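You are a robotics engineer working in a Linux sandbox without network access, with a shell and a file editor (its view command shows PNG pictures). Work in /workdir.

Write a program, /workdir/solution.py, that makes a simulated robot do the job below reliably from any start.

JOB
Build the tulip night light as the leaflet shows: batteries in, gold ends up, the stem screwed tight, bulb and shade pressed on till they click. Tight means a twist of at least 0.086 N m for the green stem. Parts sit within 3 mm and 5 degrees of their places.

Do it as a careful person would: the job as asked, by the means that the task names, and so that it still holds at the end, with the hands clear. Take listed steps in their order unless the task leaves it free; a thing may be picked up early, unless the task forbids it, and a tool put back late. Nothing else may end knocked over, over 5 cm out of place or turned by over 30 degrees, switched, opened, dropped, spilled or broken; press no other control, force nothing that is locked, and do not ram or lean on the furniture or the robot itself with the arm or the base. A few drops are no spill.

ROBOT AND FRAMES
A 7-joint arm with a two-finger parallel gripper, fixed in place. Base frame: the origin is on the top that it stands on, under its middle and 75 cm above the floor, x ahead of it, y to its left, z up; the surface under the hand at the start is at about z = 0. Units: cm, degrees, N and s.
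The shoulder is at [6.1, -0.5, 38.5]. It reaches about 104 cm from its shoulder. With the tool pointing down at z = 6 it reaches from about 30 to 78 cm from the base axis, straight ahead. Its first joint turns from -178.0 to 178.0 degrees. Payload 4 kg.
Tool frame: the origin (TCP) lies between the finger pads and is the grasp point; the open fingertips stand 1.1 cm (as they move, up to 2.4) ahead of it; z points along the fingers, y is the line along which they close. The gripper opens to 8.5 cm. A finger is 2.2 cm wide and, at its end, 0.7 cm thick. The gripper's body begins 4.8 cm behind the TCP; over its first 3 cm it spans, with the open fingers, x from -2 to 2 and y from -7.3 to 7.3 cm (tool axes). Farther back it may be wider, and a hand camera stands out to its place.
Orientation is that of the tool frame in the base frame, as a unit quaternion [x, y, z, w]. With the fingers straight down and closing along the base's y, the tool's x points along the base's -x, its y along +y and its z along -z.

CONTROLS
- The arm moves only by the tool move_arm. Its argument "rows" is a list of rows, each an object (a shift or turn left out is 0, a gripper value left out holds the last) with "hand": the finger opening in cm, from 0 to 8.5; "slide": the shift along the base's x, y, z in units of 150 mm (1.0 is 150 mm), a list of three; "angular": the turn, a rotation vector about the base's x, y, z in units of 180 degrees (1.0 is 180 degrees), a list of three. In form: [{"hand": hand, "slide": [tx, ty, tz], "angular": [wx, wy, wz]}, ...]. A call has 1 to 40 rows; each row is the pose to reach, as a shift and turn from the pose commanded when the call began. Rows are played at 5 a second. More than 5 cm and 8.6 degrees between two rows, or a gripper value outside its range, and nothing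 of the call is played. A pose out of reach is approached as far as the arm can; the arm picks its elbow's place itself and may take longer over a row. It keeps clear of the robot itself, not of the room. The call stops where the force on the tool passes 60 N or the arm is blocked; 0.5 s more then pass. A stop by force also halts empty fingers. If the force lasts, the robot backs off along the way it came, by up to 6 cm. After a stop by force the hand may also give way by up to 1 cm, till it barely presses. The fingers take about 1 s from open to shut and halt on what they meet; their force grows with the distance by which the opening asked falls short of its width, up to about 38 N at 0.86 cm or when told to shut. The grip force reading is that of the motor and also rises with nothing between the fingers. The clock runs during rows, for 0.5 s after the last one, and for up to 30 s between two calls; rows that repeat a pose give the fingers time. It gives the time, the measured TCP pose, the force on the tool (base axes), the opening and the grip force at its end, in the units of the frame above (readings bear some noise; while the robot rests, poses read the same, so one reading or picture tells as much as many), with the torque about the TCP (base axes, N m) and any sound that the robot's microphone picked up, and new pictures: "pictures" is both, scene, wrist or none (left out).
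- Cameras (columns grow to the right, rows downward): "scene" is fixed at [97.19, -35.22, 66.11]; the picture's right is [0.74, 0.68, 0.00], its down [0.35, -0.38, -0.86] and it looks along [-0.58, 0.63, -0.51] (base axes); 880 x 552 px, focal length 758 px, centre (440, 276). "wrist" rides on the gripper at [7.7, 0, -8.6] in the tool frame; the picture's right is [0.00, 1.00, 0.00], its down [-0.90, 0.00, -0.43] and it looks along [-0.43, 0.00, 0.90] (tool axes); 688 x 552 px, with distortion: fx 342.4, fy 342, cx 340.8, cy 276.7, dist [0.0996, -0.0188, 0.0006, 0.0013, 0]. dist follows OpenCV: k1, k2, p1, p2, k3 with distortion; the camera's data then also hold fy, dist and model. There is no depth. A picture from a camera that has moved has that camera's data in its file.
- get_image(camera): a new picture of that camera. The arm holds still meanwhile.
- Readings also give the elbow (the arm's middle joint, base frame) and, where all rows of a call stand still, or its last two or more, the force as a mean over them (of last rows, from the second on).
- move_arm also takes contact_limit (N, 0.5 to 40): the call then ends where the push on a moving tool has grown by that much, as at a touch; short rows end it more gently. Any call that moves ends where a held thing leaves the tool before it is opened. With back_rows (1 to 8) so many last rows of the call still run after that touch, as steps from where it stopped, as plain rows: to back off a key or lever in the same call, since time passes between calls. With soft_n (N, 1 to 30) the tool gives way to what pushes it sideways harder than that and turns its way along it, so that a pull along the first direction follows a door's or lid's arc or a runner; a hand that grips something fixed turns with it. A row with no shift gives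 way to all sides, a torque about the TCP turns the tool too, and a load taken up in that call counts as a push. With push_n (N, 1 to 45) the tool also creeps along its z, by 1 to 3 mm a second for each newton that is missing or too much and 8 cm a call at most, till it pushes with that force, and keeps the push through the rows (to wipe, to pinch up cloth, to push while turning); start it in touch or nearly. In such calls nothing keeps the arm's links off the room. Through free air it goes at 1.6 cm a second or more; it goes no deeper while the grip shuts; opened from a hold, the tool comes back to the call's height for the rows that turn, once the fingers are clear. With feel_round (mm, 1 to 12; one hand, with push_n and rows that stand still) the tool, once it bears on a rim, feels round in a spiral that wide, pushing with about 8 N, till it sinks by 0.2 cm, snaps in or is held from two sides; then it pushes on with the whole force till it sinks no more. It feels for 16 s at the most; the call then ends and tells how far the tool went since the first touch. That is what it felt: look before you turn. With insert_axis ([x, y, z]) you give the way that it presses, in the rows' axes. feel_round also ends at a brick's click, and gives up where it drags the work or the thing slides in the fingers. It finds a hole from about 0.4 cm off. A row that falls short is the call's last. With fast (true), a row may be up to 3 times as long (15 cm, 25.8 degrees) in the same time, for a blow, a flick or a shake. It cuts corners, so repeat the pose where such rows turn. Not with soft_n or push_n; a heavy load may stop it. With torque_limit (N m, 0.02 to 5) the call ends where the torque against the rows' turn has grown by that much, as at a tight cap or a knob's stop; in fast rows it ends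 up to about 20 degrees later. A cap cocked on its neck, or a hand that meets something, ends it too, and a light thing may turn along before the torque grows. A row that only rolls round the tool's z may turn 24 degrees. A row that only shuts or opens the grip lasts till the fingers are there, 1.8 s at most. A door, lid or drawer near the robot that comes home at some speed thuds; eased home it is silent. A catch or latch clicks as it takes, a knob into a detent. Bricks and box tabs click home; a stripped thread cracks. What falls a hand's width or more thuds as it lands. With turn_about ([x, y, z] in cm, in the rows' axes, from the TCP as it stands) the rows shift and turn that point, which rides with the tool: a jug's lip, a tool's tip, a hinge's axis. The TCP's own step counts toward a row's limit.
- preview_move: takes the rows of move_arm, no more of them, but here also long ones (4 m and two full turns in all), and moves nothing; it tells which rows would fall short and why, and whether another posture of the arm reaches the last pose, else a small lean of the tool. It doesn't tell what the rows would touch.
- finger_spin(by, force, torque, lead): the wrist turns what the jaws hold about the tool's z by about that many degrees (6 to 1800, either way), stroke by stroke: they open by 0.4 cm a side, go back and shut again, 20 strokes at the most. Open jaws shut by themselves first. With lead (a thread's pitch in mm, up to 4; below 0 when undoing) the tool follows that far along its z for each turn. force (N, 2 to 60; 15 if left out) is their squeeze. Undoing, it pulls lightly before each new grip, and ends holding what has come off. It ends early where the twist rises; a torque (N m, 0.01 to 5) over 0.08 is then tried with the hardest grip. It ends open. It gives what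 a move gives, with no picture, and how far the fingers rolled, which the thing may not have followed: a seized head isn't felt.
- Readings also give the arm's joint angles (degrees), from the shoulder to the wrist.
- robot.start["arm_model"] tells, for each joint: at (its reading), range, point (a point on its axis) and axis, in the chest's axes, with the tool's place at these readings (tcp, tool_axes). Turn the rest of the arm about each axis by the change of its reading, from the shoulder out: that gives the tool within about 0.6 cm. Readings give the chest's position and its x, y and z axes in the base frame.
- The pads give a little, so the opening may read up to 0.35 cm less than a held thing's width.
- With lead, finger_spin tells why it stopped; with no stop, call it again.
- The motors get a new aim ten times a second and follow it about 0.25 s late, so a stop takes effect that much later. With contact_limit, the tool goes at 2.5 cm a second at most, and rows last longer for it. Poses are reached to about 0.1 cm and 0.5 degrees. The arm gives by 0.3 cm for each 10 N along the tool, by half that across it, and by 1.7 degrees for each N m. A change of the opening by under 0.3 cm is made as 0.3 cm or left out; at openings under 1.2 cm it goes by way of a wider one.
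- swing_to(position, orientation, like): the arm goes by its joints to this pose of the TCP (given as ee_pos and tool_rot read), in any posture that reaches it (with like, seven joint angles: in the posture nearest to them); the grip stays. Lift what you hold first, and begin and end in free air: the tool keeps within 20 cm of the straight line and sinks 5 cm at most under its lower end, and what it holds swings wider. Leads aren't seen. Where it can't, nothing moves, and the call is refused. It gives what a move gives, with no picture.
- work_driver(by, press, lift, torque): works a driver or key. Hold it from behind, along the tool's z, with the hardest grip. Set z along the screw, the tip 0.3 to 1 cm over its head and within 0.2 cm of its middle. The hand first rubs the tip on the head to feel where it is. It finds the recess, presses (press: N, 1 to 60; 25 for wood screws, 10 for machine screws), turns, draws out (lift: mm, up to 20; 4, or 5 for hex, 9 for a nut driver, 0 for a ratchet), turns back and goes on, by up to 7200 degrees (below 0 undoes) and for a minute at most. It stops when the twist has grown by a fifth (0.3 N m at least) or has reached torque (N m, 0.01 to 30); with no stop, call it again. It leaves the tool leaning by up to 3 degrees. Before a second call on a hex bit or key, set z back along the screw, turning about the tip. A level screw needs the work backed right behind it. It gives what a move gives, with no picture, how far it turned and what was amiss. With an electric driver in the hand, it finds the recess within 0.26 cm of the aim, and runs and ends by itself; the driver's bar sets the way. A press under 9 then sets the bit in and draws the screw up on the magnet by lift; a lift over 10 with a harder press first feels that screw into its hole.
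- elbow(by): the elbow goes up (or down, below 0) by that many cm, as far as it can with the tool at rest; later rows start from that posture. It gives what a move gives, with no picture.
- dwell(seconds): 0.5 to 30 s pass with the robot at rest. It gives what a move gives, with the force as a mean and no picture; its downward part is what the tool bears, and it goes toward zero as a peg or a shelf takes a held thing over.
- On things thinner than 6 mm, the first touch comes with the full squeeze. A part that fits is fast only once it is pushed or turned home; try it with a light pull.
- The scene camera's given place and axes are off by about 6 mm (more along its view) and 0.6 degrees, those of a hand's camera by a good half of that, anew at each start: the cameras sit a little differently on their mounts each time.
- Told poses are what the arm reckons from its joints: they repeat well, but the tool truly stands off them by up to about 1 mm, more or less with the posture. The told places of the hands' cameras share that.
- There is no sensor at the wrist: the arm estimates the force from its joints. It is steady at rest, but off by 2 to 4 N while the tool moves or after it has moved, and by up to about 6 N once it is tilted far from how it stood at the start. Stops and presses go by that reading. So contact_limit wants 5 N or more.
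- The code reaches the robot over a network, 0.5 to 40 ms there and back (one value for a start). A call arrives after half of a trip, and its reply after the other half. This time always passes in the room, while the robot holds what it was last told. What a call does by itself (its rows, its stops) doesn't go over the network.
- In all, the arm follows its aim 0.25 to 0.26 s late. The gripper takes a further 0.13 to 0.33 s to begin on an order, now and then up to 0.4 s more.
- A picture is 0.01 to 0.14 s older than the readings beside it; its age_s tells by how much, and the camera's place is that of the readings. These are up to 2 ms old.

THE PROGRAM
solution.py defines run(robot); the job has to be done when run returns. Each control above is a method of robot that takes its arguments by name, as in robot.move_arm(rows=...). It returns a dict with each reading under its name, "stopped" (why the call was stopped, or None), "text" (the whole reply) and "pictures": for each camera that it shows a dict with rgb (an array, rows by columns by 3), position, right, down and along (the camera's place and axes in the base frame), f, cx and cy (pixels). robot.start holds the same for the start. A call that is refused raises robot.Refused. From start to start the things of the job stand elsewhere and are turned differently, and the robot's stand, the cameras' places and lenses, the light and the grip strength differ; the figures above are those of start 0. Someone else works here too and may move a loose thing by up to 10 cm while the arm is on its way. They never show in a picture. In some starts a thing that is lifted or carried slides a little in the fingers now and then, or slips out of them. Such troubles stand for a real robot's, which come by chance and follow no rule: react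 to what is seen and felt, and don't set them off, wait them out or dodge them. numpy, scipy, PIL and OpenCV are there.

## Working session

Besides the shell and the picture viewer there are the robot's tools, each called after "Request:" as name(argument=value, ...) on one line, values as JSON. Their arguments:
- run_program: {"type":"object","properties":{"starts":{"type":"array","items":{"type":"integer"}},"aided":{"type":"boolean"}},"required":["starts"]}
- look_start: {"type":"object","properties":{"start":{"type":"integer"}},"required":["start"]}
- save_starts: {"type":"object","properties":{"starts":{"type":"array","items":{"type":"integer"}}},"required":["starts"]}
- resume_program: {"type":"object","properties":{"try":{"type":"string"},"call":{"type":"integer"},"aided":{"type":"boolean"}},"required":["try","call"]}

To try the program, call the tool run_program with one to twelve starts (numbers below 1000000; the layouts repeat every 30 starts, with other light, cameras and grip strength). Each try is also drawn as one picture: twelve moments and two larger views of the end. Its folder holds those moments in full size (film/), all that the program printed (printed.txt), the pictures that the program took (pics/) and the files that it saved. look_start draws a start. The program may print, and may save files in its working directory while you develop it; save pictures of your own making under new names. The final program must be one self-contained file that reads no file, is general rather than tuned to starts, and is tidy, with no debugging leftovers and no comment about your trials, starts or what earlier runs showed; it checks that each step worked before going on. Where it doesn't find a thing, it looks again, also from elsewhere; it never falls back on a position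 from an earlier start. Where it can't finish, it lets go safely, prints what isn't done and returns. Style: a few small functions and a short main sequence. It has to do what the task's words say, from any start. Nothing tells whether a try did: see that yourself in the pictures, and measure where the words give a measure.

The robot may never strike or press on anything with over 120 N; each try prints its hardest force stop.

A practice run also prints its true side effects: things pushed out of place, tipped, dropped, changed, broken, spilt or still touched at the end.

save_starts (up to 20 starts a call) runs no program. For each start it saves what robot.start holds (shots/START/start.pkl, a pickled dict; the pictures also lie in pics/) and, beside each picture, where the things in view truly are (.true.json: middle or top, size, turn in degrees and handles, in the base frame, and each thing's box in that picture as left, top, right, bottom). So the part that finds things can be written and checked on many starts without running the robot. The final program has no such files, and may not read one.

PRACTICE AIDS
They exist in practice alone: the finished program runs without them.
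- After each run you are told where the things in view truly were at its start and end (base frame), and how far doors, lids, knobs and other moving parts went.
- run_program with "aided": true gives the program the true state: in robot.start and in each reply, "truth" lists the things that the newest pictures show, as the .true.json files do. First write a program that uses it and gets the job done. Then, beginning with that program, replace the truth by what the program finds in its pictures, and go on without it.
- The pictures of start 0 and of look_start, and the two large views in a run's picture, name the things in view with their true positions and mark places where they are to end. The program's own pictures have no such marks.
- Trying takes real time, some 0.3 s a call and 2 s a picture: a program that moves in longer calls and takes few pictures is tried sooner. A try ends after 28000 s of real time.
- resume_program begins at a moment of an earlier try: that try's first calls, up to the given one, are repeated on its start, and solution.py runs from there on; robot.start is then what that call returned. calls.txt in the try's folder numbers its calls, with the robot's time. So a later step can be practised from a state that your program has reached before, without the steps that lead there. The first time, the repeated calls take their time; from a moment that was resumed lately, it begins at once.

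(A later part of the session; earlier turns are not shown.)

```bash
cd /workdir; wc -l src/*.py; cat src/10_shapes.py src/20_arm.py
```

```text
  226 src/10_shapes.py
  138 src/20_arm.py
  129 src/30_vision.py
  130 src/40_fit.py
  130 src/50_bench.py
  172 src/60_hand.py
  174 src/70_handling.py
  196 src/80_steps.py
   75 src/90_main.py
 1370 total
"""Build the tulip night light. Lengths are in cm, angles in degrees, poses are 4 x 4 matrices."""
import itertools
import math
from collections import namedtuple

import cv2
import numpy as np
from scipy.spatial import cKDTree
from scipy.spatial.transform import Rotation

X, Y, Z = np.eye(3)


class Trouble(Exception):
    """A step could not be done."""


# ---------------------------------------------------------------- geometry

def pose(position=(0, 0, 0), rotation=np.eye(3)):
    matrix = np.eye(4)
    matrix[:3, :3], matrix[:3, 3] = rotation, position
    return matrix


def shift(*offset):
    return pose(np.ravel(offset))


def turn(axis, angle=1.0):
    return pose(rotation=Rotation.from_rotvec(np.multiply(axis, angle), degrees=True).as_matrix())


def turn_vector(matrix):
    return Rotation.from_matrix(matrix[:3, :3]).as_rotvec(degrees=True)


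def turn_onto(source, target):
    """The shortest turn that takes one unit vector onto another."""
    axis = np.cross(source, target)
    if norm(axis) < 1e-6:
        axis = np.cross(source, X if abs(source[0]) < 0.9 else Y)
    return turn(axis / norm(axis), angle_between(source, target))


def about(point, rotation):
    return shift(point) @ rotation @ shift(-np.asarray(point))


def inverse(matrix):
    return np.linalg.inv(matrix)


def moved(matrix, points):
    return np.asarray(points) @ matrix[:3, :3].T + matrix[:3, 3]


def norm(vectors):
    return np.linalg.norm(vectors, axis=-1)


def angle_between(a, b):
    return math.degrees(math.acos(np.clip(np.dot(a, b) / norm(a) / norm(b), -1, 1)))


def heading(vector):
    return math.degrees(math.atan2(vector[1], vector[0]))


def tilt(matrix):
    return angle_between(matrix[:3, 2], Z)


def tipping(matrix, angle):
    """The shortest turn that leaves a pose with this tilt."""
    righting = turn_vector(turn_onto(matrix[:3, 2], Z))
    return turn(righting, 1 - angle / max(norm(righting), 1e-6))


def ramp(value, low, high):
    return np.clip((value - low) / (high - low), 0, 1)


def cheapest(options, surcharge):
    """The best of (cost, option) pairs, working out the slow surcharge only where it matters; (inf, None) if none."""
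    best = math.inf, None
    for cost, option in sorted(options, key=lambda pair: pair[0]):
        if cost >= best[0]:
            break
        cost += surcharge(option)
        if cost < best[0]:
            best = cost, option
    return best


# ---------------------------------------------------------------- the kit

def lathe(*profile, x=0.0):
    """Surface points of a convex body of revolution, from (radius, height) pairs."""
    outline = np.array([(0, profile[0][1]), *profile, (0, profile[-1][1])], float)
    points = []
    for a, b in zip(outline, outline[1:]):
        for radius, z in np.linspace(a, b, int(norm(b - a) / 1.2) + 1, endpoint=False):
            angles = np.linspace(0, 2 * np.pi, 8 * math.ceil(2.5 * radius ** 0.5) or 1, endpoint=False)
            points += [(x + radius * math.cos(t), radius * math.sin(t), z) for t in angles]
    return np.array(points)


def leaf(side):
    root, tip, face = np.array([(1.07, 0, 1.7), (4.98, 0, 6.05), (-0.074, 0, 0.067)]) * [side, 1, 1]
    widths = [0.3, 0.77, 1.08, 1.2, 1.28, 1.2, 1.05, 0.8, 0.55, 0.2]
    return np.array([middle + across * width * Y + depth * face
                     for middle, width in zip(np.linspace(root, tip, len(widths)), widths)
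                     for across in (-1, 0, 1) for depth in (-1, 1)])


def box(low, high, step=100.0):
    return np.array(list(itertools.product(*[np.linspace(a, b, int((b - a) / step) + 2) for a, b in zip(low, high)])))


HOLE_OFFSET = 2.1
POT_TOP = 5.2

# Each thing as convex pieces of one colour each. Its origin is the middle of its foot, z runs along its axis.
SHAPES = {
    "pot": [("hole", lathe((0.75, 5.03), x=HOLE_OFFSET)), ("hole", lathe((0.75, 5.03), x=-HOLE_OFFSET)),
            ("cream", lathe((4.17, 0), (4.71, 4.92), (4.62, 5.17))), ("", lathe((0.5, POT_TOP), (0.5, 8.3), (0.25, 9.7)))],
    "battery": [("blue", lathe((0.68, 0), (0.68, 3.55))), ("gold", lathe((0.69, 3.55), (0.7, 4.83))),
                ("", lathe((0.3, 4.83), (0.3, 5)))],
    "cover": [("brown", lathe((4, 0), (4, 1.82), (1.5, 2.2))), ("brown", lathe((1.5, 2.2), (1.5, 3.4))),
              ("dark", lathe((0.53, 3.4)))],
    "stem": [("green", lathe((1.38, 0), (1.41, 1.7), (0.6, 1.83))), ("green", lathe((0.58, 1.8), (0.59, 8.81))),
             ("gold", lathe((0.42, 8.9), (0.42, 9.7), (0.32, 9.94)))],
    "ring": [("green", lathe((1.2, 0), (1.2, 2.2))), ("green", leaf(1)), ("green", leaf(-1)), ("", lathe((0.7, 2.2)))],
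    "bulb": [("yellow", lathe((0.9, 1.1), (0.9, 2.23), (0.73, 2.68), (0.42, 2.98))),
             ("white", lathe((0.9, 0.5), (0.9, 1.1))), ("white", lathe((1.35, 0), (1.41, 0.48)))],
    "shade": [("purple", lathe((1.65, 0), (2.23, 0.73), (2.46, 1.85), (2.27, 3.5), (1.85, 4.48), (1.18, 5.33))),
              ("dark", lathe((0.86, 5.17))), ("dark", lathe((0.92, 0.05)))],
    "stand": [("wood", box((-5, -2.2, 0), (5, 2.2, 1.8), 1.2))],
}
MAT = np.array([26, 17, 0.6])  # half length, half width, thickness

# The ways in which a part can lie when it doesn't stand, as turn vectors.
RESTS = {"battery": [90 * Y, 180 * Y], "stem": [96 * Y], "ring": [91 * X, 58 * Y], "bulb": [104 * Y],
         "shade": [60 * Y, 90 * Y, 109 * Y, 180 * Y]}
RIGHTING = {"ring": 10, "bulb": 25, "shade": 12}  # let go with this tilt, a part still comes to stand

# Where the pads take a thing (z: the way they come, y: the way they close), its width there, how far the
# fingertips reach past that place, and the step by which the hand may be turned about z. The first is for mounting.
Hold = namedtuple("Hold", "site width depth step")


def round_hold(height, width, depth):
    return Hold(shift(0, 0, height) @ turn(X, 180), width, depth, 15)


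def leaf_hold(side):
    return Hold(turn(Z, side) @ shift(3.1, 0, 3.95) @ turn(Y, -138) @ turn(Z, 90), 0.25, 1.1, 180)


HOLDS = {
    "pot": [round_hold(7.0, 1.0, 1.1)],
    "battery": [round_hold(3.9, 1.4, 1.1), round_hold(2.7, 1.4, 1.1)],
    "cover": [round_hold(3.05, 3.05, 0.5)],
    "stem": [round_hold(6.2, 1.2, 1.1), round_hold(3.8, 1.2, 1.1), round_hold(0.9, 2.8, 1.1)],
    "ring": [round_hold(1.6, 2.4, 0.7), leaf_hold(0), leaf_hold(180)],
    "bulb": [round_hold(1.75, 1.8, 1.0), round_hold(2.1, 1.8, 0.8)],
    "shade": [round_hold(1.9, 4.9, 0.9)],
}


def finger_tip(opening):
    """How far ahead of the TCP the fingertips are: the linkage swings them on an arc."""
    return math.sqrt(5.715 ** 2 - (opening / 2 - 0.55) ** 2) - 3.28


def hand_boxes(opening):
    """The hand's half with y > 0 as (low, high) boxes: pad, finger, links, palm, then the parts behind the camera."""
    half, tip = opening / 2, finger_tip(opening)
    return np.array([[(-1.1, half, tip - 3.75), (1.1, half + 0.7, tip)],
                     [(-1.0, half + 0.5, tip - 3.75), (1.0, half + 1.35, tip - 0.6)],
                     [(-2, half + 0.05, -4.8), (2, 5 + 0.55 * half, tip - 3.75)],
                     [(-2.1, 0, -9.3), (2.1, 7.3, -4.8)],
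                     [(-3.8, 0, -26), (3.8, 3.8, -9.3)], [(-4.8, 0, -36), (4.8, 4.8, -26)],
                     [(-5.8, 0, -12), (9.7, 2.1, -8.2)], [(3.5, 0, -16.6), (7.8, 4.6, -14)]])


def box_corners(boxes):
    """The corners of such boxes and of their mirror images."""
    corners = np.where(box((0, 0, 0), (1, 1, 1))[None] > 0, boxes[:, 1:], boxes[:, :1])
    return np.concatenate([corners, corners * [1, -1, 1]])


class Thing:
    """A part of the kit, with the latest sights of it. While its pose is None, lost is where it was last."""

    def __init__(self, kind):
        self.kind, self.pieces = kind, list(SHAPES[kind])
        self.pose, self.yaw, self.lost, self.sights = None, 0, None, []

    def at(self, pose):
        self.pose = pose
        return self

    def points(self):
        return np.vstack([points for _, points in self.pieces])

    def colours(self):
        """Those of its colours by which it can be told from its surroundings."""
        return list(dict.fromkeys(colour for colour, _ in self.pieces if colour and colour not in COMMON))

    def body(self):
        return moved(self.pose, self.points())

    def middle(self):
        return self.body().mean(0)

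    def is_round(self):
        return self.kind != "stand" and all(norm(points.mean(0)[:2]) < 0.5 for _, points in self.pieces)

    def attitudes(self):
        """The turns in which it may stand, then those for each way of lying."""
        upright = [self.yaw] if self.is_round() else range(0, 180, 15)
        return [[turn(Z, yaw) for yaw in upright]] + [
            [turn(Z, yaw) @ turn(rest) for yaw in (range(0, 360, 15) if norm(rest) < 180 else [0])]
            for rest in RESTS.get(self.kind, [])]


# ---------------------------------------------------------------- the arm

DOWN = turn(X, 180)  # fingers down, camera on the side away from the robot
LINK_RADIUS = 6.5


def rows_between(a, b, step):
    return max(norm(b[:3, 3] - a[:3, 3]) / step, norm(turn_vector(b @ inverse(a))) / 7.5)


def straight(start, goal, step):
    offset, rotation = goal[:3, 3] - start[:3, 3], turn_vector(goal @ inverse(start))
    return [pose(start[:3, 3] + offset * share, (turn(rotation, share) @ start)[:3, :3])
            for share in np.linspace(0, 1, math.ceil(rows_between(start, goal, step) + 1e-6) + 1)[1:]]


class Arm:
    """The robot's controls in terms of absolute tool poses, and its kinematics."""

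    def __init__(self, robot):
        self.robot, self.state, self.heard = robot, robot.start, ""
        self.aim = self.home = self.tool
        model = robot.start["arm_model"]
        self.zero, self.axes = np.array(model["at"]), np.array(model["axis"], float)
        self.pivots = np.add(model["point"], robot.start["chest position"])
        self.shoulder = np.array([*self.pivots[0, :2], self.pivots[1, 2]])
        self.upper, self.lower = norm(self.pivots[3] - self.pivots[1]), norm(self.pivots[5] - self.pivots[3])
        self.hand = norm(self.home[:3, 3] - self.pivots[5])
        self.span = (26.0, self.upper + self.lower - 0.8)

    @property
    def tool(self):
        return pose(self.state["ee_pos"], Rotation.from_quat(self.state["tool_rot"]).as_matrix())

    @property
    def width(self):
        return self.state["gripper_width"]

    def call(self, control, **arguments):
        """Use a control; False if it was stopped."""
        try:
            self.state = getattr(self.robot, control)(**arguments)
        except self.robot.Refused as refusal:
            self.aim = self.tool
            raise Trouble(f"{control} was refused: {refusal}") from None
        self.heard += " ".join(line for line in self.state["text"].splitlines() if line.startswith("heard"))
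        off = inverse(self.aim) @ self.tool
        if self.state["stopped"] or norm(off[:3, 3]) > 0.25 or norm(turn_vector(off)) > 1.5:
            self.aim = self.tool
        return not self.state["stopped"]

    def line(self, goal, step=3.0, **options):
        """Go straight to a pose; False if the arm stopped on the way."""
        path = straight(self.aim, goal, step) + [goal]
        for first in range(0, len(path), 40):
            rows = [{"slide": list((tool[:3, 3] - self.aim[:3, 3]) / 15),
                     "angular": list(turn_vector(tool @ inverse(self.aim)) / 180)} for tool in path[first:first + 40]]
            self.aim = path[first:first + 40][-1]
            if not self.call("move_arm", rows=rows, **options):
                return False
        return norm(self.tool[:3, 3] - goal[:3, 3]) < 0.6

    def swing(self, goal):
        """Go to a pose by the joints, ending with the elbow up."""
        self.aim = goal
        return self.call("swing_to", position=list(goal[:3, 3]), like=list(self.solve(goal, self.posture(goal))),
                         orientation=list(Rotation.from_matrix(goal[:3, :3]).as_quat()))

    def grip(self, opening):
        self.call("move_arm", rows=[{"hand": opening}, {}])

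    def chain(self, joints):
        """How each link is displaced from the start at these joint angles."""
        turns = [about(*joint) for joint in zip(self.pivots, map(turn, self.axes, joints - self.zero))]
        return list(itertools.accumulate(turns, np.matmul))

    def solve(self, tool, joints):
        """The joint angles near these that reach a pose, with the elbow's swivel kept."""
        joints = np.array(joints, float)
        for _ in range(8):
            links = self.chain(joints)
            now = links[-1] @ self.home
            axes = np.radians([link[:3, :3] @ axis for link, axis in zip(links, self.axes)])
            levers = now[:3, 3] - [moved(link, pivot) for link, pivot in zip(links, self.pivots)]
            slopes = np.c_[np.cross(axes, levers), 30 * axes].T * [1, 1, 0, 1, 1, 1, 1]
            error = np.r_[tool[:3, 3] - now[:3, 3], 30 * np.radians(turn_vector(tool @ inverse(now)))]
            joints += slopes.T @ np.linalg.solve(slopes @ slopes.T + 1e-3 * np.eye(6), error)
        return joints

    def sweep(self, start, goal):
        """The tool's poses during a swing."""
        ends = self.solve(start, self.state["joint angles"]), self.solve(goal, self.posture(goal))
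        count = int(np.abs(ends[1] - ends[0])[:6].max() / 2.5) + 12
        return [self.chain(joints)[-1] @ self.home for joints in np.linspace(*ends, count)]

    def wrist(self, tool):
        return tool[:3, 3] - self.hand * tool[:3, 2] - self.shoulder

    def posture(self, tool):
        """Roughly the joint angles that reach a pose with the elbow up."""
        wrist = self.wrist(tool)
        span = np.clip(norm(wrist), *self.span)
        inner = [math.degrees(math.acos((a * a + span * span - b * b) / (2 * a * span)))
                 for a, b in ((self.upper, self.lower), (self.lower, self.upper))]
        bearing, lean = heading(wrist), angle_between(wrist, Z)
        local = turn(Y, -lean - inner[1]) @ turn(Z, -bearing) @ tool
        twist = (heading(local[:2, 2]) + 90) % 180 - 90
        local = turn(Z, -twist) @ local
        roll = math.degrees(math.atan2(local[1, 0], -local[1, 1]))
        return np.array([bearing, lean - inner[0], 0, sum(inner), -twist, heading(local[[2, 0], 2]), roll])

    def links(self, tool):
        """Points along the middle of the upper arm and the forearm."""
        bearing, lean = self.posture(tool)[:2]
        elbow = self.upper * (turn(Z, bearing) @ turn(Y, lean))[:3, 2]
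        return self.shoulder + np.r_[np.linspace(elbow / 3, elbow, 6), np.linspace(elbow, self.wrist(tool), 8)]

    def strain(self, tool):
        """How awkward a pose is for the arm: 0 is easy, infinite is out of reach."""
        span = norm(self.wrist(tool))
        if not self.span[0] <= span <= self.span[1]:
            return math.inf
        twist, bend, roll = self.posture(tool)[4:]
        aside = abs(math.sin(math.radians(twist)) * bend)  # near a straight wrist, this makes the elbow swing out
        if abs(roll) > 150 or abs(bend) > 108 or bend < 15 and aside > 6:
            return math.inf
        return ((roll / 115) ** 4 + (bend / 100) ** 6 + (twist / 70) ** 4 + 2 * ramp(bend, 25, 0)
                + 2 * ramp(span, self.span[1] - 2, self.span[1]))

    def raised(self, tool, height):
        """The pose lifted to at least this height, and drawn in or out level as far as the arm's reach needs."""
        tool = shift(0, 0, max(0, height - tool[2, 3])) @ tool
        wrist = self.wrist(tool)
        low, high = (math.sqrt(max(span ** 2 - wrist[2] ** 2, 1)) for span in self.span)
        radius = norm(wrist[:2])
        return shift(*wrist[:2] * (np.clip(radius, low, high) / radius - 1), 0) @ tool
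```

```bash
cd /workdir; cat src/30_vision.py src/40_fit.py
```

```text
# ---------------------------------------------------------------- pictures

# Hue and half its range, then the ranges of saturation and brightness, in white-balanced log colour ratios.
COLOURS = {
    "blue": (-106, 28, (0.25, 9), (0.03, 9)), "gold": (70, 26, (0.42, 9), (0.05, 9)),
    "green": (124, 24, (0.35, 9), (0.03, 9)), "purple": (-55, 20, (0.25, 9), (0.05, 9)),
    "brown": (35, 15, (0.3, 0.9), (0.04, 0.7)), "yellow": (83, 20, (0.14, 0.55), (0.25, 9)),
    "wood": (57, 11, (0.32, 0.8), (0.2, 9)), "mat": (48, 28, (0.1, 0.32), (0.15, 0.8)),
    "cream": (0, 999, (-9, 0.16), (0.5, 9)), "white": (0, 999, (-9, 0.16), (0.4, 9)),
    "black": (0, 999, (-9, 9), (-9, 0.35)), "dark": (0, 999, (-9, 9), (-9, 0.17)),
}
COMMON = ("cream", "white", "dark")  # colours that the table and the shadows have too


class Camera:
    """What is learnt about a camera in the run: what white looks like and how it sits off its told place."""

    def __init__(self):
        self.white, self.mount = None, np.eye(4)


def told_pose(picture):
    return pose(picture["position"], Rotation.from_matrix(
        np.column_stack([picture[axis] for axis in ("right", "down", "along")])).as_matrix())


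class View:
    """A picture with its camera, and the corners of the boxes that the hand filled when it was taken."""

    def __init__(self, picture, camera, hand=()):
        self.camera, self.told, self.hand, self.matches = camera, told_pose(picture), hand, {}
        self.focal = np.array([picture["f"], picture.get("fy", picture["f"])])
        self.centre = np.array([picture["cx"], picture["cy"]])
        self.distortion = np.array(picture.get("dist", np.zeros(5)), float)
        raw = picture["rgb"].astype(np.float32) + 2
        if camera.white is None:
            some = raw[::4, ::4].reshape(-1, 3)
            camera.white = np.median(some[some.sum(1) >= np.percentile(some.sum(1), 70)], axis=0)
        self.rgb = raw / camera.white
        self.size = np.array(raw.shape[1::-1])

    @property
    def pose(self):
        return self.told @ self.camera.mount

    def depth(self, points):
        return (points - self.pose[:3, 3]) @ self.pose[:3, 2]

    def project(self, points):
        camera = self.pose
        local = (points - camera[:3, 3]) @ camera[:3, :3]
        depth = np.maximum(local[..., 2], 0.5)
        x, y = local[..., 0] / depth, local[..., 1] / depth
        k1, k2, p1, p2, _ = self.distortion
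        r2 = np.minimum(x * x + y * y, 4)
        gain = 1 + k1 * r2 + k2 * r2 * r2 + 2 * np.clip(p1 * y + p2 * x, -0.01, 0.01)
        return np.stack([x * gain + p2 * r2, y * gain + p1 * r2], -1) * self.focal + self.centre

    def on_level(self, pixels, height):
        """Where the rays of these pixels meet a level plane."""
        flat = cv2.undistortPoints(((pixels - self.centre) / self.focal)[:, None], np.eye(3), self.distortion)[:, 0]
        rays = np.c_[flat, np.ones(len(flat))] @ self.pose[:3, :3].T
        return self.pose[:3, 3] + rays * (height - self.pose[2, 3]) / np.minimum(rays[:, 2:], -1e-3)

    def match(self, colour):
        """How well each pixel has a colour, from 0 to 1."""
        if colour not in self.matches:
            self.matches[colour] = self.holes() if colour == "hole" else self.coloured(*COLOURS[colour])
        return self.matches[colour]

    def coloured(self, hue, spread, saturation, brightness):
        smooth = cv2.GaussianBlur(self.rgb, (0, 0), 0.7)
        red, green, blue = cv2.split(np.log(smooth))
        strength, shade = cv2.cartToPolar(red - green, green - blue, angleInDegrees=True)
        light = (smooth[..., 0] + smooth[..., 1] + smooth[..., 2]) / 3
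        match = ramp(np.abs((shade - hue + 180) % 360 - 180), 1.25 * spread, 0.75 * spread)
        for value, (low, high) in ((strength, saturation), (light, brightness)):
            match *= ramp(value, low - 0.15 * abs(low), low + 0.15 * abs(low)) * ramp(value, 1.15 * high, 0.85 * high)
        return match

    def holes(self):
        """Dark spots within bright surroundings."""
        light = cv2.GaussianBlur(self.rgb[..., 1], (0, 0), 0.7)
        size = 2 * int(1.4 * self.focal[0] / max(self.pose[2, 3] - POT_TOP, 10)) + 1
        around = cv2.morphologyEx(light, cv2.MORPH_CLOSE, np.ones((size, size), np.uint8))
        return ramp(light / around, 0.85, 0.6) * ramp(around, 0.5, 0.7)


def sample(image, pixels, blend=cv2.INTER_LINEAR):
    """The image's values at an array of sub-pixel places."""
    flat = pixels.reshape(-1, 2).astype(np.float32)
    grid = np.resize(flat, (len(flat) // 1024 + 1, min(1024, len(flat) + 1), 2))
    values = cv2.remap(image, grid, None, blend)
    return values.reshape(-1, *image.shape[2:])[:len(flat)].reshape(*pixels.shape[:-1], *image.shape[2:])


def paint(image, pixels, value):
    hull = cv2.convexHull(np.clip(pixels, -4000, 4000).astype(np.float32))
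    cv2.fillConvexPoly(image, np.round(hull * 16).astype(np.int32), value, shift=4)


def find_mat(views, shoulder):
    """The mat's pose: y points from the robot's side to the wall, x along the mat."""
    cell = 0.5
    xs, ys = np.arange(-30, 130, cell), np.arange(-80, 80, cell)
    ground = np.stack([*np.meshgrid(xs, ys), np.full((len(ys), len(xs)), MAT[2])], -1)
    votes = []
    for view in views:
        free = 1 - view.match("black") * (1 - view.match("mat"))
        votes.append(sample(view.match("mat") - 0.5 * free, view.project(ground)))
    evidence = np.mean(votes, axis=0).astype(np.float32)
    offsets = np.stack([*np.meshgrid(*[np.arange(-40, 40.1, cell)] * 2)], -1)

    def best_at(angle):
        outside = (np.abs(offsets @ turn(Z, angle)[:2, :2]) - MAT[:2]).max(-1)
        kernel = np.where(outside < -4, 0.2, np.clip(-outside / cell * 2, -1, 1)) * (outside < 4)
        scores = cv2.filter2D(evidence, -1, (2 * kernel / np.abs(kernel).sum()).astype(np.float32),
                              borderType=cv2.BORDER_CONSTANT)
        _, score, _, (column, row) = cv2.minMaxLoc(scores)
        return score, angle, xs[column], ys[row]

    coarse = max(best_at(angle) for angle in range(0, 180, 4))[1]
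    score, angle, x, y = max(best_at(coarse + step) for step in np.arange(-3, 3.1, 0.5))
    mat = shift(x, y, 0) @ turn(Z, angle)
    if moved(inverse(mat), shoulder)[1] > 0:
        mat = mat @ turn(Z, 180)
    return mat, score



# ---------------------------------------------------------------- fitting shapes to pictures

Sight = namedtuple("Sight", "view free")  # a view and the pixels in which nothing hides the thing looked for
FIXED = 0.001  # as slack: no room to move


def draw(thing, view, margin):
    """The thing's pieces from far to near, a small picture of their numbers, and that picture's corner."""
    eye = moved(inverse(thing.pose), view.pose[:3, 3])
    pieces = sorted(thing.pieces, key=lambda piece: -norm(piece[1].mean(0) - eye))
    pieces = [(colour, points, view.project(moved(thing.pose, points))) for colour, points in pieces]
    pixels = np.vstack([pixels for _, _, pixels in pieces])
    low = np.clip(pixels.min(0) - margin, 0, view.size - 1).astype(int)
    high = np.clip(pixels.max(0) + margin, low + 1, view.size).astype(int)
    numbers = np.zeros((high - low)[::-1], np.uint8)
    for number, (_, _, pixels) in enumerate(pieces, 1):
        paint(numbers, pixels - low, number)
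    return pieces, numbers, low


def overlap(thing, sights):
    """How well the pictures' colours fill the thing's outline, and end there: from 0 to 1."""
    counts = {colour: np.zeros(3) for colour, _ in thing.pieces if colour}
    for view, free in sights:
        margin = int(1.2 * view.focal[0] / norm(view.pose[:3, 3] - thing.pose[:3, 3])) + 1
        pieces, numbers, (x, y) = draw(thing, view, margin)
        window = np.s_[y:y + numbers.shape[0], x:x + numbers.shape[1]]
        plain = (cv2.morphologyEx(numbers, cv2.MORPH_GRADIENT, np.ones((3, 3))) == 0) & free[window]
        around = (cv2.dilate(numbers, np.ones((2 * margin + 1,) * 2)) > 0) & (numbers == 0) & plain
        for colour, count in counts.items():
            drawn = np.array([False] + [piece[0] == colour for piece in pieces])[numbers] & plain
            match = view.match(colour)[window]
            count += match[drawn].sum(), drawn.sum(), 0 if colour in COMMON else match[around].sum()
    shared, drawn, stray = np.array(list(counts.values())).T
    return np.sum(shared / (drawn + stray + 3) * drawn ** 0.3) / (np.sum(drawn ** 0.3) + 1e-6)


def outline(thing, sight):
    """Evenly spaced visible points on the thing's outline, with their outward normals and colours."""
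    view, free = sight
    pieces, numbers, corner = draw(thing, view, 4)
    colours = np.array([""] + [piece[0] for piece in pieces])
    for number, (colour, points, pixels) in enumerate(pieces, 1):
        hull = cv2.convexHull(pixels.astype(np.float32), returnPoints=False)[:, 0]
        hull = np.r_[hull, hull[0]]
        run = np.r_[0, np.cumsum(norm(np.diff(pixels[hull], axis=0)))]
        places = np.linspace(0, run[-1], int(np.clip(run[-1] / 3, 12, 80)), endpoint=False)
        spots = np.column_stack([np.interp(places, run, column) for column in points[hull].T])
        middles = view.project(moved(thing.pose, spots))
        normals = (np.roll(middles, -1, 0) - np.roll(middles, 1, 0))[:, ::-1] * [1, -1]
        normals /= norm(normals)[:, None] + 1e-9
        inner, outer = (sample(numbers, middles - corner + way * normals, cv2.INTER_NEAREST) for way in (-1.5, 2.5))
        visible = (inner == number) & (outer < number) & (colours[outer] != colour)
        for way in (-2, 2):
            visible &= sample(free.view(np.uint8), middles + way * normals, cv2.INTER_NEAREST) > 0
        if colour and visible.any():
            yield colour, spots[visible], middles[visible], normals[visible]


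def edges(thing, sight, reach):
    """For points on the outline: the edge found across it within reach (pixels), and how clear that edge is."""
    found = [np.zeros((0, 8))]
    steps = np.arange(-reach - 3, reach + 3.1, 0.5)
    for colour, spots, middles, normals in outline(thing, sight):
        lines = middles[:, None] + normals[:, None] * steps[:, None]
        sideways = normals[:, None, ::-1] * [1, -1]
        rgb = sum(sample(sight.view.rgb, lines + way * sideways) for way in (-1, 0, 1)) / 3
        match = sample(sight.view.match(colour), lines)
        slope = norm(rgb[:, 4:] - rgb[:, :-4])
        before, peak, after = slope[:, 3:-5], slope[:, 4:-4], slope[:, 5:-3]
        change = (0.15 + match[:, 1:-11]) * (1.2 - (0.3 if colour in COMMON else 1) * match[:, 11:-1])
        clear = (peak >= before) & (peak >= after) & (peak > 0.025)
        clarity = clear * change * peak / (peak + 0.1)
        best = np.arange(len(spots)), np.argmax(clarity * np.exp(-0.5 * (steps[6:-6] / reach) ** 2), axis=1)
        bend = before[best] - 2 * peak[best] + after[best] - 1e-9
        offsets = steps[6:-6][best[1]] + np.clip(0.25 * (before[best] - after[best]) / bend, -0.25, 0.25)
        found.append(np.c_[spots, normals, middles + normals * offsets[:, None], clarity[best]])
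    return np.vstack(found)


def misfit(thing, sights, found):
    return np.concatenate([np.sum((sight.view.project(moved(thing.pose, rows[:, :3])) - rows[:, 5:7]) * rows[:, 3:5], 1)
                           for sight, rows in zip(sights, found)])


def nudge(numbers):
    return shift(numbers[:3]) @ turn(numbers[3:])


def fit(thing, sights, slack, axes=np.eye(4), reaches=(9, 5, 3, 2)):
    """Move the thing till its outline lies on the pictures' edges; gives the share of the outline that does.

    Slack is how far it may be off: three shifts and three turns in these axes, and six more for the camera's mount."""
    camera = sights[-1].view.camera
    start, mount, slack = thing.pose, camera.mount, np.array(slack, float)
    frame = pose(thing.middle(), axes[:3, :3])

    def residuals(numbers):
        thing.pose = frame @ nudge((numbers * slack)[:6]) @ inverse(frame) @ start
        if len(slack) > 6:
            camera.mount = mount @ nudge((numbers * slack)[6:])
        return misfit(thing, sights, found)

    numbers, unit = np.zeros(len(slack)), np.eye(len(slack))
    for reach in reaches:
        found = [edges(thing, sight, reach) for sight in sights]
        clarity = np.concatenate([rows[:, 7] for rows in found])
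        errors = residuals(numbers)
        slopes = np.column_stack([(residuals(numbers + 0.01 * step) - errors) / 0.01 for step in unit])
        step = np.zeros(len(slack))
        for _ in range(6):
            weights = clarity / (1 + ((errors + slopes @ step) / (0.3 * reach)) ** 2) / (0.35 * reach) ** 2
            step = -np.linalg.solve(slopes.T * weights @ slopes + unit, slopes.T * weights @ errors + numbers)
        numbers += step
        errors = residuals(numbers)
    if thing.is_round():
        thing.pose = pose(thing.pose[:3, 3], (turn_onto(start[:3, 2], thing.pose[:3, 2]) @ start)[:3, :3])
    return np.sum(ramp(clarity, 0.05, 0.25) * np.exp(-(errors / 1.2) ** 2)) / (len(errors) + 10)


def patches(sight, colour, height):
    """Pixels at the middles of the patches of a colour, and halfway between neighbouring patches."""
    view, free = sight
    _, _, stats, middles = cv2.connectedComponentsWithStats(((view.match(colour) > 0.5) & free).view(np.uint8))
    scales = view.focal[0] / norm(view.on_level(middles, height) - view.pose[:3, 3])
    kept = [n for n in np.argsort(-stats[:, 4]) if n and 0.3 < stats[n, 4] / scales[n] ** 2 < 150][:50]
    return [(middles[a] + middles[b]) / 2 for a, b in itertools.combinations_with_replacement(kept, 2)
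            if norm(middles[a] - middles[b]) < 5.5 * scales[a]]
```

```bash
cd /workdir; cat src/50_bench.py src/60_hand.py
```

```text
# ---------------------------------------------------------------- the table and what is on it

SEEN = 0.5  # the overlap from which a thing counts as seen
LOOSE, FLAT = (1, 1, 0.3, 3, 3, 10), (0.5, 0.5, FIXED, FIXED, FIXED, 5)  # slack of a thing on the table
FLOOR = 11.5  # hand and load travel above this height, clear of any loose part


class Table:
    """The mat and the things on and around it."""

    def __init__(self, mat, things):
        self.mat, self.things = mat, things

    def inside(self, points):
        """How far points are inside the mat's edge."""
        return np.min(MAT[:2] - np.abs(moved(inverse(self.mat), points)[..., :2]), axis=-1)

    def ground(self, points, margin=0.0):
        return MAT[2] * (self.inside(points) > -margin)

    def height(self, points):
        """How far the lowest of these points is above the mat or the table."""
        return np.min(points[:, 2] - self.ground(points, 0.5))

    def in_area(self, point):
        return self.inside(point) > -24 and moved(inverse(self.mat), point)[1] < MAT[1] + 4

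    def known(self, *but):
        return [thing for thing in self.things if thing.pose is not None and thing not in but]

    def obstacles(self, *but):
        return np.vstack([[[0, 0, -100]]] + [thing.body() for thing in self.known(*but)])

    def near_furniture(self, points, radius=0.0):
        """A cost for points near the leaflet, which leans behind the mat, or the trolley to the mat's left."""
        x, y, z = moved(inverse(self.mat), points).T
        leaflet = np.minimum(MAT[1] + 1.4 + 0.53 * z, 33) - y
        trolley = np.maximum(x + MAT[0] + 15, -4.5 - y)
        return sum(max(0, 1 - (distance.min() - radius) / 5) ** 2 for distance in (leaflet, trolley))

    def sight(self, view, thing, distance=None):
        """The view, less the hand and what may be taken for the thing or stands nearer than it (or than a distance)."""
        eye, bodies = view.pose[:3, 3], list(view.hand)
        distance = norm(thing.middle() - eye) if distance is None else distance
        for other in self.known(thing):
            for colour, points in other.pieces:
                if colour in thing.colours() or norm(moved(other.pose, points.mean(0)) - eye) < distance:
                    bodies.append(moved(other.pose, points))
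        hidden = np.zeros(view.size[::-1], np.uint8)
        for body in bodies:
            if view.depth(body).max() > 1:
                paint(hidden, view.project(body), 1)
        return Sight(view, cv2.dilate(hidden, np.ones((5, 5), np.uint8)) == 0)

    def guesses(self, thing, sights, attitudes, aloft):
        """Poses in these attitudes that put the thing on a patch of one of its colours."""
        lift, others = -moved(attitudes[0], thing.points())[:, 2].min(), cKDTree(self.obstacles(thing))
        for sight, colour in itertools.product(sights, thing.colours()[:2]):
            middle = np.vstack([points for own, points in thing.pieces if own == colour]).mean(0)
            height = lift + moved(attitudes[0], middle)[2]
            for pixel in patches(sight, colour, height):
                ground = self.ground(sight.view.on_level(pixel[None], height)[0])
                for level in np.arange(2, 21, 1.5) if aloft else [ground]:
                    place = sight.view.on_level(pixel[None], height + level)[0]
                    if others.query(place - height * Z)[0] < 2 if aloft else self.in_area(place):
                        yield from (shift(place - moved(attitude, middle)) @ attitude for attitude in attitudes)

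    def search(self, thing, views, aloft=False):
        """Look for a thing standing or lying on the table, or aloft on another; gives by how much the best fit wins."""
        if thing.pose is not None:
            thing.lost, thing.pose = thing.middle(), None
        sights, fits = [self.sight(view, thing, 0 if aloft else math.inf) for view in views], []
        for attitudes in thing.attitudes():
            guesses, tried = [], []
            for thing.pose in self.guesses(thing, sights, attitudes, aloft):
                guesses.append((overlap(thing, sights), thing.pose))
            for score, thing.pose in sorted(guesses, key=lambda pair: -pair[0]):
                if score < 0.2 or len(tried) > 8:
                    break
                if sum(norm(thing.middle() - middle) < 2 for middle in tried) < 3:
                    tried.append(thing.middle())
                    support = fit(thing, sights, (1, 1, 1, 15, 15, 15) if aloft else (1, 1, 0.25, 4, 4, 15))
                    score = overlap(thing, sights)
                    fits += [(score * support, thing.pose)] if score > SEEN and support > 0.3 else []
        fits.sort(key=lambda pair: -pair[0])
        thing.pose, thing.sights = fits[0][1] if fits else None, sights
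        rivals = [score for score, other in fits if angle_between(other[:3, 2], thing.pose[:3, 2]) > 30]
        return fits[0][0] - max(rivals, default=0) if fits else 0

    def refine(self, thing):
        """Fit a thing to its latest sights; one that rests flat on the mat or the table is set there exactly."""
        support = fit(thing, thing.sights, LOOSE, reaches=(12, 6, 3, 2))
        loose, foot, inside = thing.pose, thing.pose[:3, 3], self.inside(thing.body())
        astride = inside.max() > -0.5 and (inside.min() < 0.5 if tilt(loose) > 12 else self.inside(foot) < 1)
        level = MAT[2] * (foot[2] > MAT[2] / 2) if astride else self.ground(foot)
        if tilt(loose) < (2.5 if astride else 12) and abs(foot[2] - level) < 1:
            thing.pose = shift(*foot[:2], level) @ turn(Z, heading(loose[:3, 0]))
            fit(thing, thing.sights, FLAT, reaches=(4, 2))
            thing.yaw = heading(thing.pose[:3, 0])
        elif not astride and self.height(thing.body()) < 1:
            fits, middle = [(0.8 * support * overlap(thing, thing.sights), loose)], thing.middle()
            for rest in (norm(rest) for rest in RESTS.get(thing.kind, []) if abs(norm(rest) - tilt(loose)) < 25):
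                thing.pose = about(middle, tipping(loose, rest)) @ loose
                thing.pose = shift(0, 0, -self.height(thing.body())) @ thing.pose
                fits.append((fit(thing, thing.sights, FLAT) * overlap(thing, thing.sights), thing.pose))
            thing.pose = max(fits, key=lambda pair: pair[0])[1]

    def update(self, thing, view):
        """Take a new view of a thing into account; False if it isn't where it was."""
        before, sight = thing.pose, self.sight(view, thing)
        thing.sights = thing.sights[-2:] + [sight]
        self.refine(thing)
        if overlap(thing, [sight]) > SEEN + 0.1 and norm(thing.pose[:3, 3] - before[:3, 3]) < 1.5:
            return True
        self.search(thing, [view])
        return False

    def review(self, view, *but):
        """Search a view for the things that are missing, and for those that should show in it and don't."""
        for thing in (thing for thing in self.things if thing not in but):
            before, missing = thing.pose, thing.pose is None
            if not missing:
                sight = self.sight(view, thing)
                showing = sample(sight.free.view(np.uint8), view.project(thing.body()), cv2.INTER_NEAREST).mean()
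                missing = showing > 0.7 and overlap(thing, [sight]) < SEEN / 2
            if missing:
                self.search(thing, [view])
                thing.pose = before if thing.pose is None else thing.pose


# ---------------------------------------------------------------- looking and moving over the table

BACK = shift(0, 0, -6)  # from a grip to where the hand hovers before and after it


def clearance(tool, opening, obstacles, load=None):
    """The least distance, up to 3, from the hand and its load (points in the tool frame) to any obstacle point."""
    local = moved(inverse(tool), obstacles)
    local = local[np.abs(local[:, :2]).max(1) < 13]
    if not len(local):
        return 3.0
    boxes, folded = hand_boxes(opening), np.c_[local[:, 0], np.abs(local[:, 1]), local[:, 2]]
    room = norm(np.maximum(np.maximum(boxes[:, :1] - folded, folded - boxes[:, 1:]), 0)).min()
    return min(3.0, room, 3.0 if load is None else cKDTree(local).query(load, distance_upper_bound=3)[0].min())


def hand_points(tool, opening, load=None):
    points = box_corners(hand_boxes(opening)).reshape(-1, 3)
    return moved(tool, points if load is None else np.vstack([points, load]))


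class Worker:
    """The arm with its camera at the table. Grasp and width are those of the held thing, in the tool frame."""

    def __init__(self, robot, things):
        self.robot, self.arm, self.camera = robot, Arm(robot), Camera()
        self.eye = inverse(self.arm.tool) @ told_pose(robot.start["pictures"]["wrist"])
        scene = View(robot.start["pictures"]["scene"], Camera())
        self.table = Table(find_mat([scene], self.arm.shoulder)[0], things)
        self.held, self.grasp, self.width = None, None, None

    def load(self):
        return moved(self.grasp, self.held.points()) if self.held else None

    def crowding(self, tools, opening, obstacles, load=None, least=0.3):
        """A cost for how near arm, hand and load come to things and furniture; infinite if nearer than least."""
        room = min(clearance(tool, opening, obstacles, load) for tool in tools)
        hand, links = np.vstack([hand_points(tool, opening) for tool in tools]), self.arm.links(tools[0])
        room = min(room, norm(links[:, None] - obstacles).min() - LINK_RADIUS)
        if room < least or self.table.height(hand) < 0.08:
            return math.inf
        furniture = self.table.near_furniture(hand) + self.table.near_furniture(links, LINK_RADIUS)
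        return 4 * ramp(room, 2.5, 0) ** 2 + 4 * furniture

    def go(self, goal, opening=None):
        """Travel to a pose, straight if it is near, else by way of the lowest safe height."""
        arm, load, obstacles = self.arm, self.load(), self.table.obstacles(self.held)
        before, after = arm.width, arm.width if opening is None else opening
        least = min(2.5, clearance(arm.aim, before, obstacles, load), clearance(goal, after, obstacles, load)) - 0.3

        def free(path, width):
            return all(clearance(tool, width, obstacles, load) >= least for tool in path)

        up = over = arm.aim
        if rows_between(arm.aim, goal, 5) > 2.5 or not free(straight(arm.aim, goal, 1), max(before, after)):
            for height in np.arange(FLOOR + 2, 46, 1.5):
                up, over = arm.raised(arm.aim, height), arm.raised(goal, height)
                sweep = arm.sweep(up, over)
                if (min(hand_points(tool, before, load)[:, 2].min() for tool in sweep) > FLOOR
                        and free(straight(arm.aim, up, 1) + sweep, before) and free(straight(over, goal, 1), after)):
                    break
            else:
                raise Trouble("no free way was found")
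        self.must(rows_between(arm.aim, up, 1) < 0.02 or arm.line(up))
        self.must(over is up or arm.swing(over))
        if abs(after - before) > 0.3:
            arm.grip(after)
        self.must(rows_between(arm.aim, goal, 1) < 0.02 or arm.line(goal))

    def must(self, arrived):
        if not arrived:
            raise Trouble(f"the arm stopped on its way: {self.arm.state['stopped']}")

    def look(self):
        picture = self.robot.get_image(camera="wrist")["pictures"]["wrist"]
        tool = told_pose(picture) @ inverse(self.eye)
        if self.held:
            self.held.pose = tool @ self.grasp
        return View(picture, self.camera, moved(tool, box_corners(hand_boxes(self.arm.width)[:4])))

    def viewpoint(self, target, distance, slant, earlier=(), thing=None):
        """A pose from which the camera sees a point at about this slant, and unlike the earlier views."""
        bearing, options = heading(target - self.arm.shoulder), []
        for lean, roll, pitch in itertools.product((-20, 0, 20, 40, 55), range(-120, 121, 30), (-15, 0, 15)):
            tool = turn(Z, bearing) @ turn(Y, -lean) @ DOWN @ turn(Z, roll) @ turn(Y, pitch)
            eye = tool @ self.eye
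            tool = shift(target - distance * eye[:3, 2] - eye[:3, 3]) @ tool
            alike = sum(ramp(norm(turn_vector(inverse(view.told) @ eye)), 90, 0) for view in earlier)
            options.append((self.arm.strain(tool) + 6 * alike + ((angle_between(eye[:3, 2], -Z) - slant) / 15) ** 2
                            + (abs(lean) + abs(pitch)) / 40 + rows_between(self.arm.aim, tool, 4) / 12, tool))
        obstacles, others = self.table.obstacles(self.held), self.table.obstacles(self.held, thing)

        def surcharge(tool):
            local = moved(inverse(tool @ self.eye), others)
            blocked = np.any((norm(local[:, :2]) < 2.5) & (local[:, 2] > 0) & (local[:, 2] < distance - 2))
            low = ramp(hand_points(tool, 8.5, self.load())[:, 2].min(), FLOOR, 0)
            return self.crowding([tool], 8.5, obstacles, self.load(), least=2.5) + 4 * blocked + 40 * low

        tool = cheapest(options, surcharge)[1]
        if tool is None:
            raise Trouble("a place can't be looked at")
        return tool

    def look_at(self, target, distance, slant=25, earlier=(), thing=None):
        self.go(self.viewpoint(target, distance, slant, earlier, thing), None if self.held else 8.5)
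        return self.look()

    def find(self, thing):
        """Look round till a thing is found: first where it was last, then all over the table."""
        places = [moved(self.table.mat, [x, y, 0]) for x, y in ((-15, 2), (15, 2), (30, -18), (0, -22), (-25, -15))]
        views = []
        for place in ([] if thing.lost is None else [[*thing.lost[:2], 2]] * 2) + places:
            views.append(self.look_at(np.array(place), 40, earlier=views[-1:]))
            self.table.search(thing, views[-1:])
            if thing.pose is None and len(views) > 1:
                self.table.search(thing, views[-2:], aloft=True)
            if thing.pose is not None:
                return
        raise Trouble(f"the {thing.kind} was not found")

    def inspect(self, thing):
        """Look closely at a thing, from more sides while it is unclear how it lies."""
        views = []
        for _ in range(5):
            if thing.pose is None:
                self.find(thing)
                views = []
            views.append(self.look_at(thing.middle(), 26, 33, views, thing))
            latest = [sight.view for sight in thing.sights[-2:]] + views[-1:]
            for aloft in (False, True)[:len(latest)]:
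                lead = self.table.search(thing, latest, aloft)
                if thing.pose is not None and min(overlap(thing, [sight]) for sight in thing.sights[-2:]) > SEEN:
                    break
            else:
                lead = min(self.table.search(thing, views[-1:]), 0)
            if lead > 0.08 or thing.pose is not None and len(views) > 2:
                return self.table.refine(thing)
        raise Trouble(f"the {thing.kind} can't be seen clearly")

    def check(self, thing):
        """Look whether a thing is still in its place; note also how the held one sits and which others have moved."""
        view = self.look()
        if self.held:
            self.check_grasp(view)
        stayed = self.table.update(thing, view)
        self.table.review(view, thing, self.held)
        return stayed

    def check_grasp(self, view):
        """See whether the held thing has slid down in the fingers, swung between them or left them."""
        thing, tool, fits = self.held, view.told @ inverse(self.eye), []
        sights, pads = [self.table.sight(view, thing)], moved(tool, Z)
        level = turn(Z, heading(tool[:3, 1]) - 90)
        for drop, swing in itertools.product((0, 0.6, 1.3), (0, -12, 12, -25, 25, -45, 45)):
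            thing.pose = shift(0, 0, -drop) @ about(pads, turn(tool[:3, 1], swing)) @ tool @ self.grasp
            slack = (0.05, FIXED, 0.4, FIXED, 2, FIXED) if swing else (FIXED, FIXED, 0.4, FIXED, FIXED, FIXED)
            support = fit(thing, sights, slack, axes=level)
            fits.append((support * overlap(thing, sights) - 0.03 * drop - 0.25 * bool(swing), thing.pose))
        thing.pose = max(fits, key=lambda pair: pair[0])[1]
        if self.arm.width < self.width - 0.8 or self.arm.width < 0.8 and overlap(thing, sights) < SEEN / 2:
            self.held, thing.pose, thing.lost = None, None, pads
            raise Trouble(f"the {thing.kind} slipped out of the fingers")
        self.grasp = inverse(tool) @ thing.pose

    def let_go(self, opening=None):
        """Open the fingers and draw the hand back along itself."""
        if self.held:
            self.held.pose, self.held.sights, self.held = self.arm.tool @ self.grasp, [], None
        self.arm.grip(opening or min(8.5, self.arm.width + 1.6))
        self.arm.line(self.arm.aim @ BACK)
```

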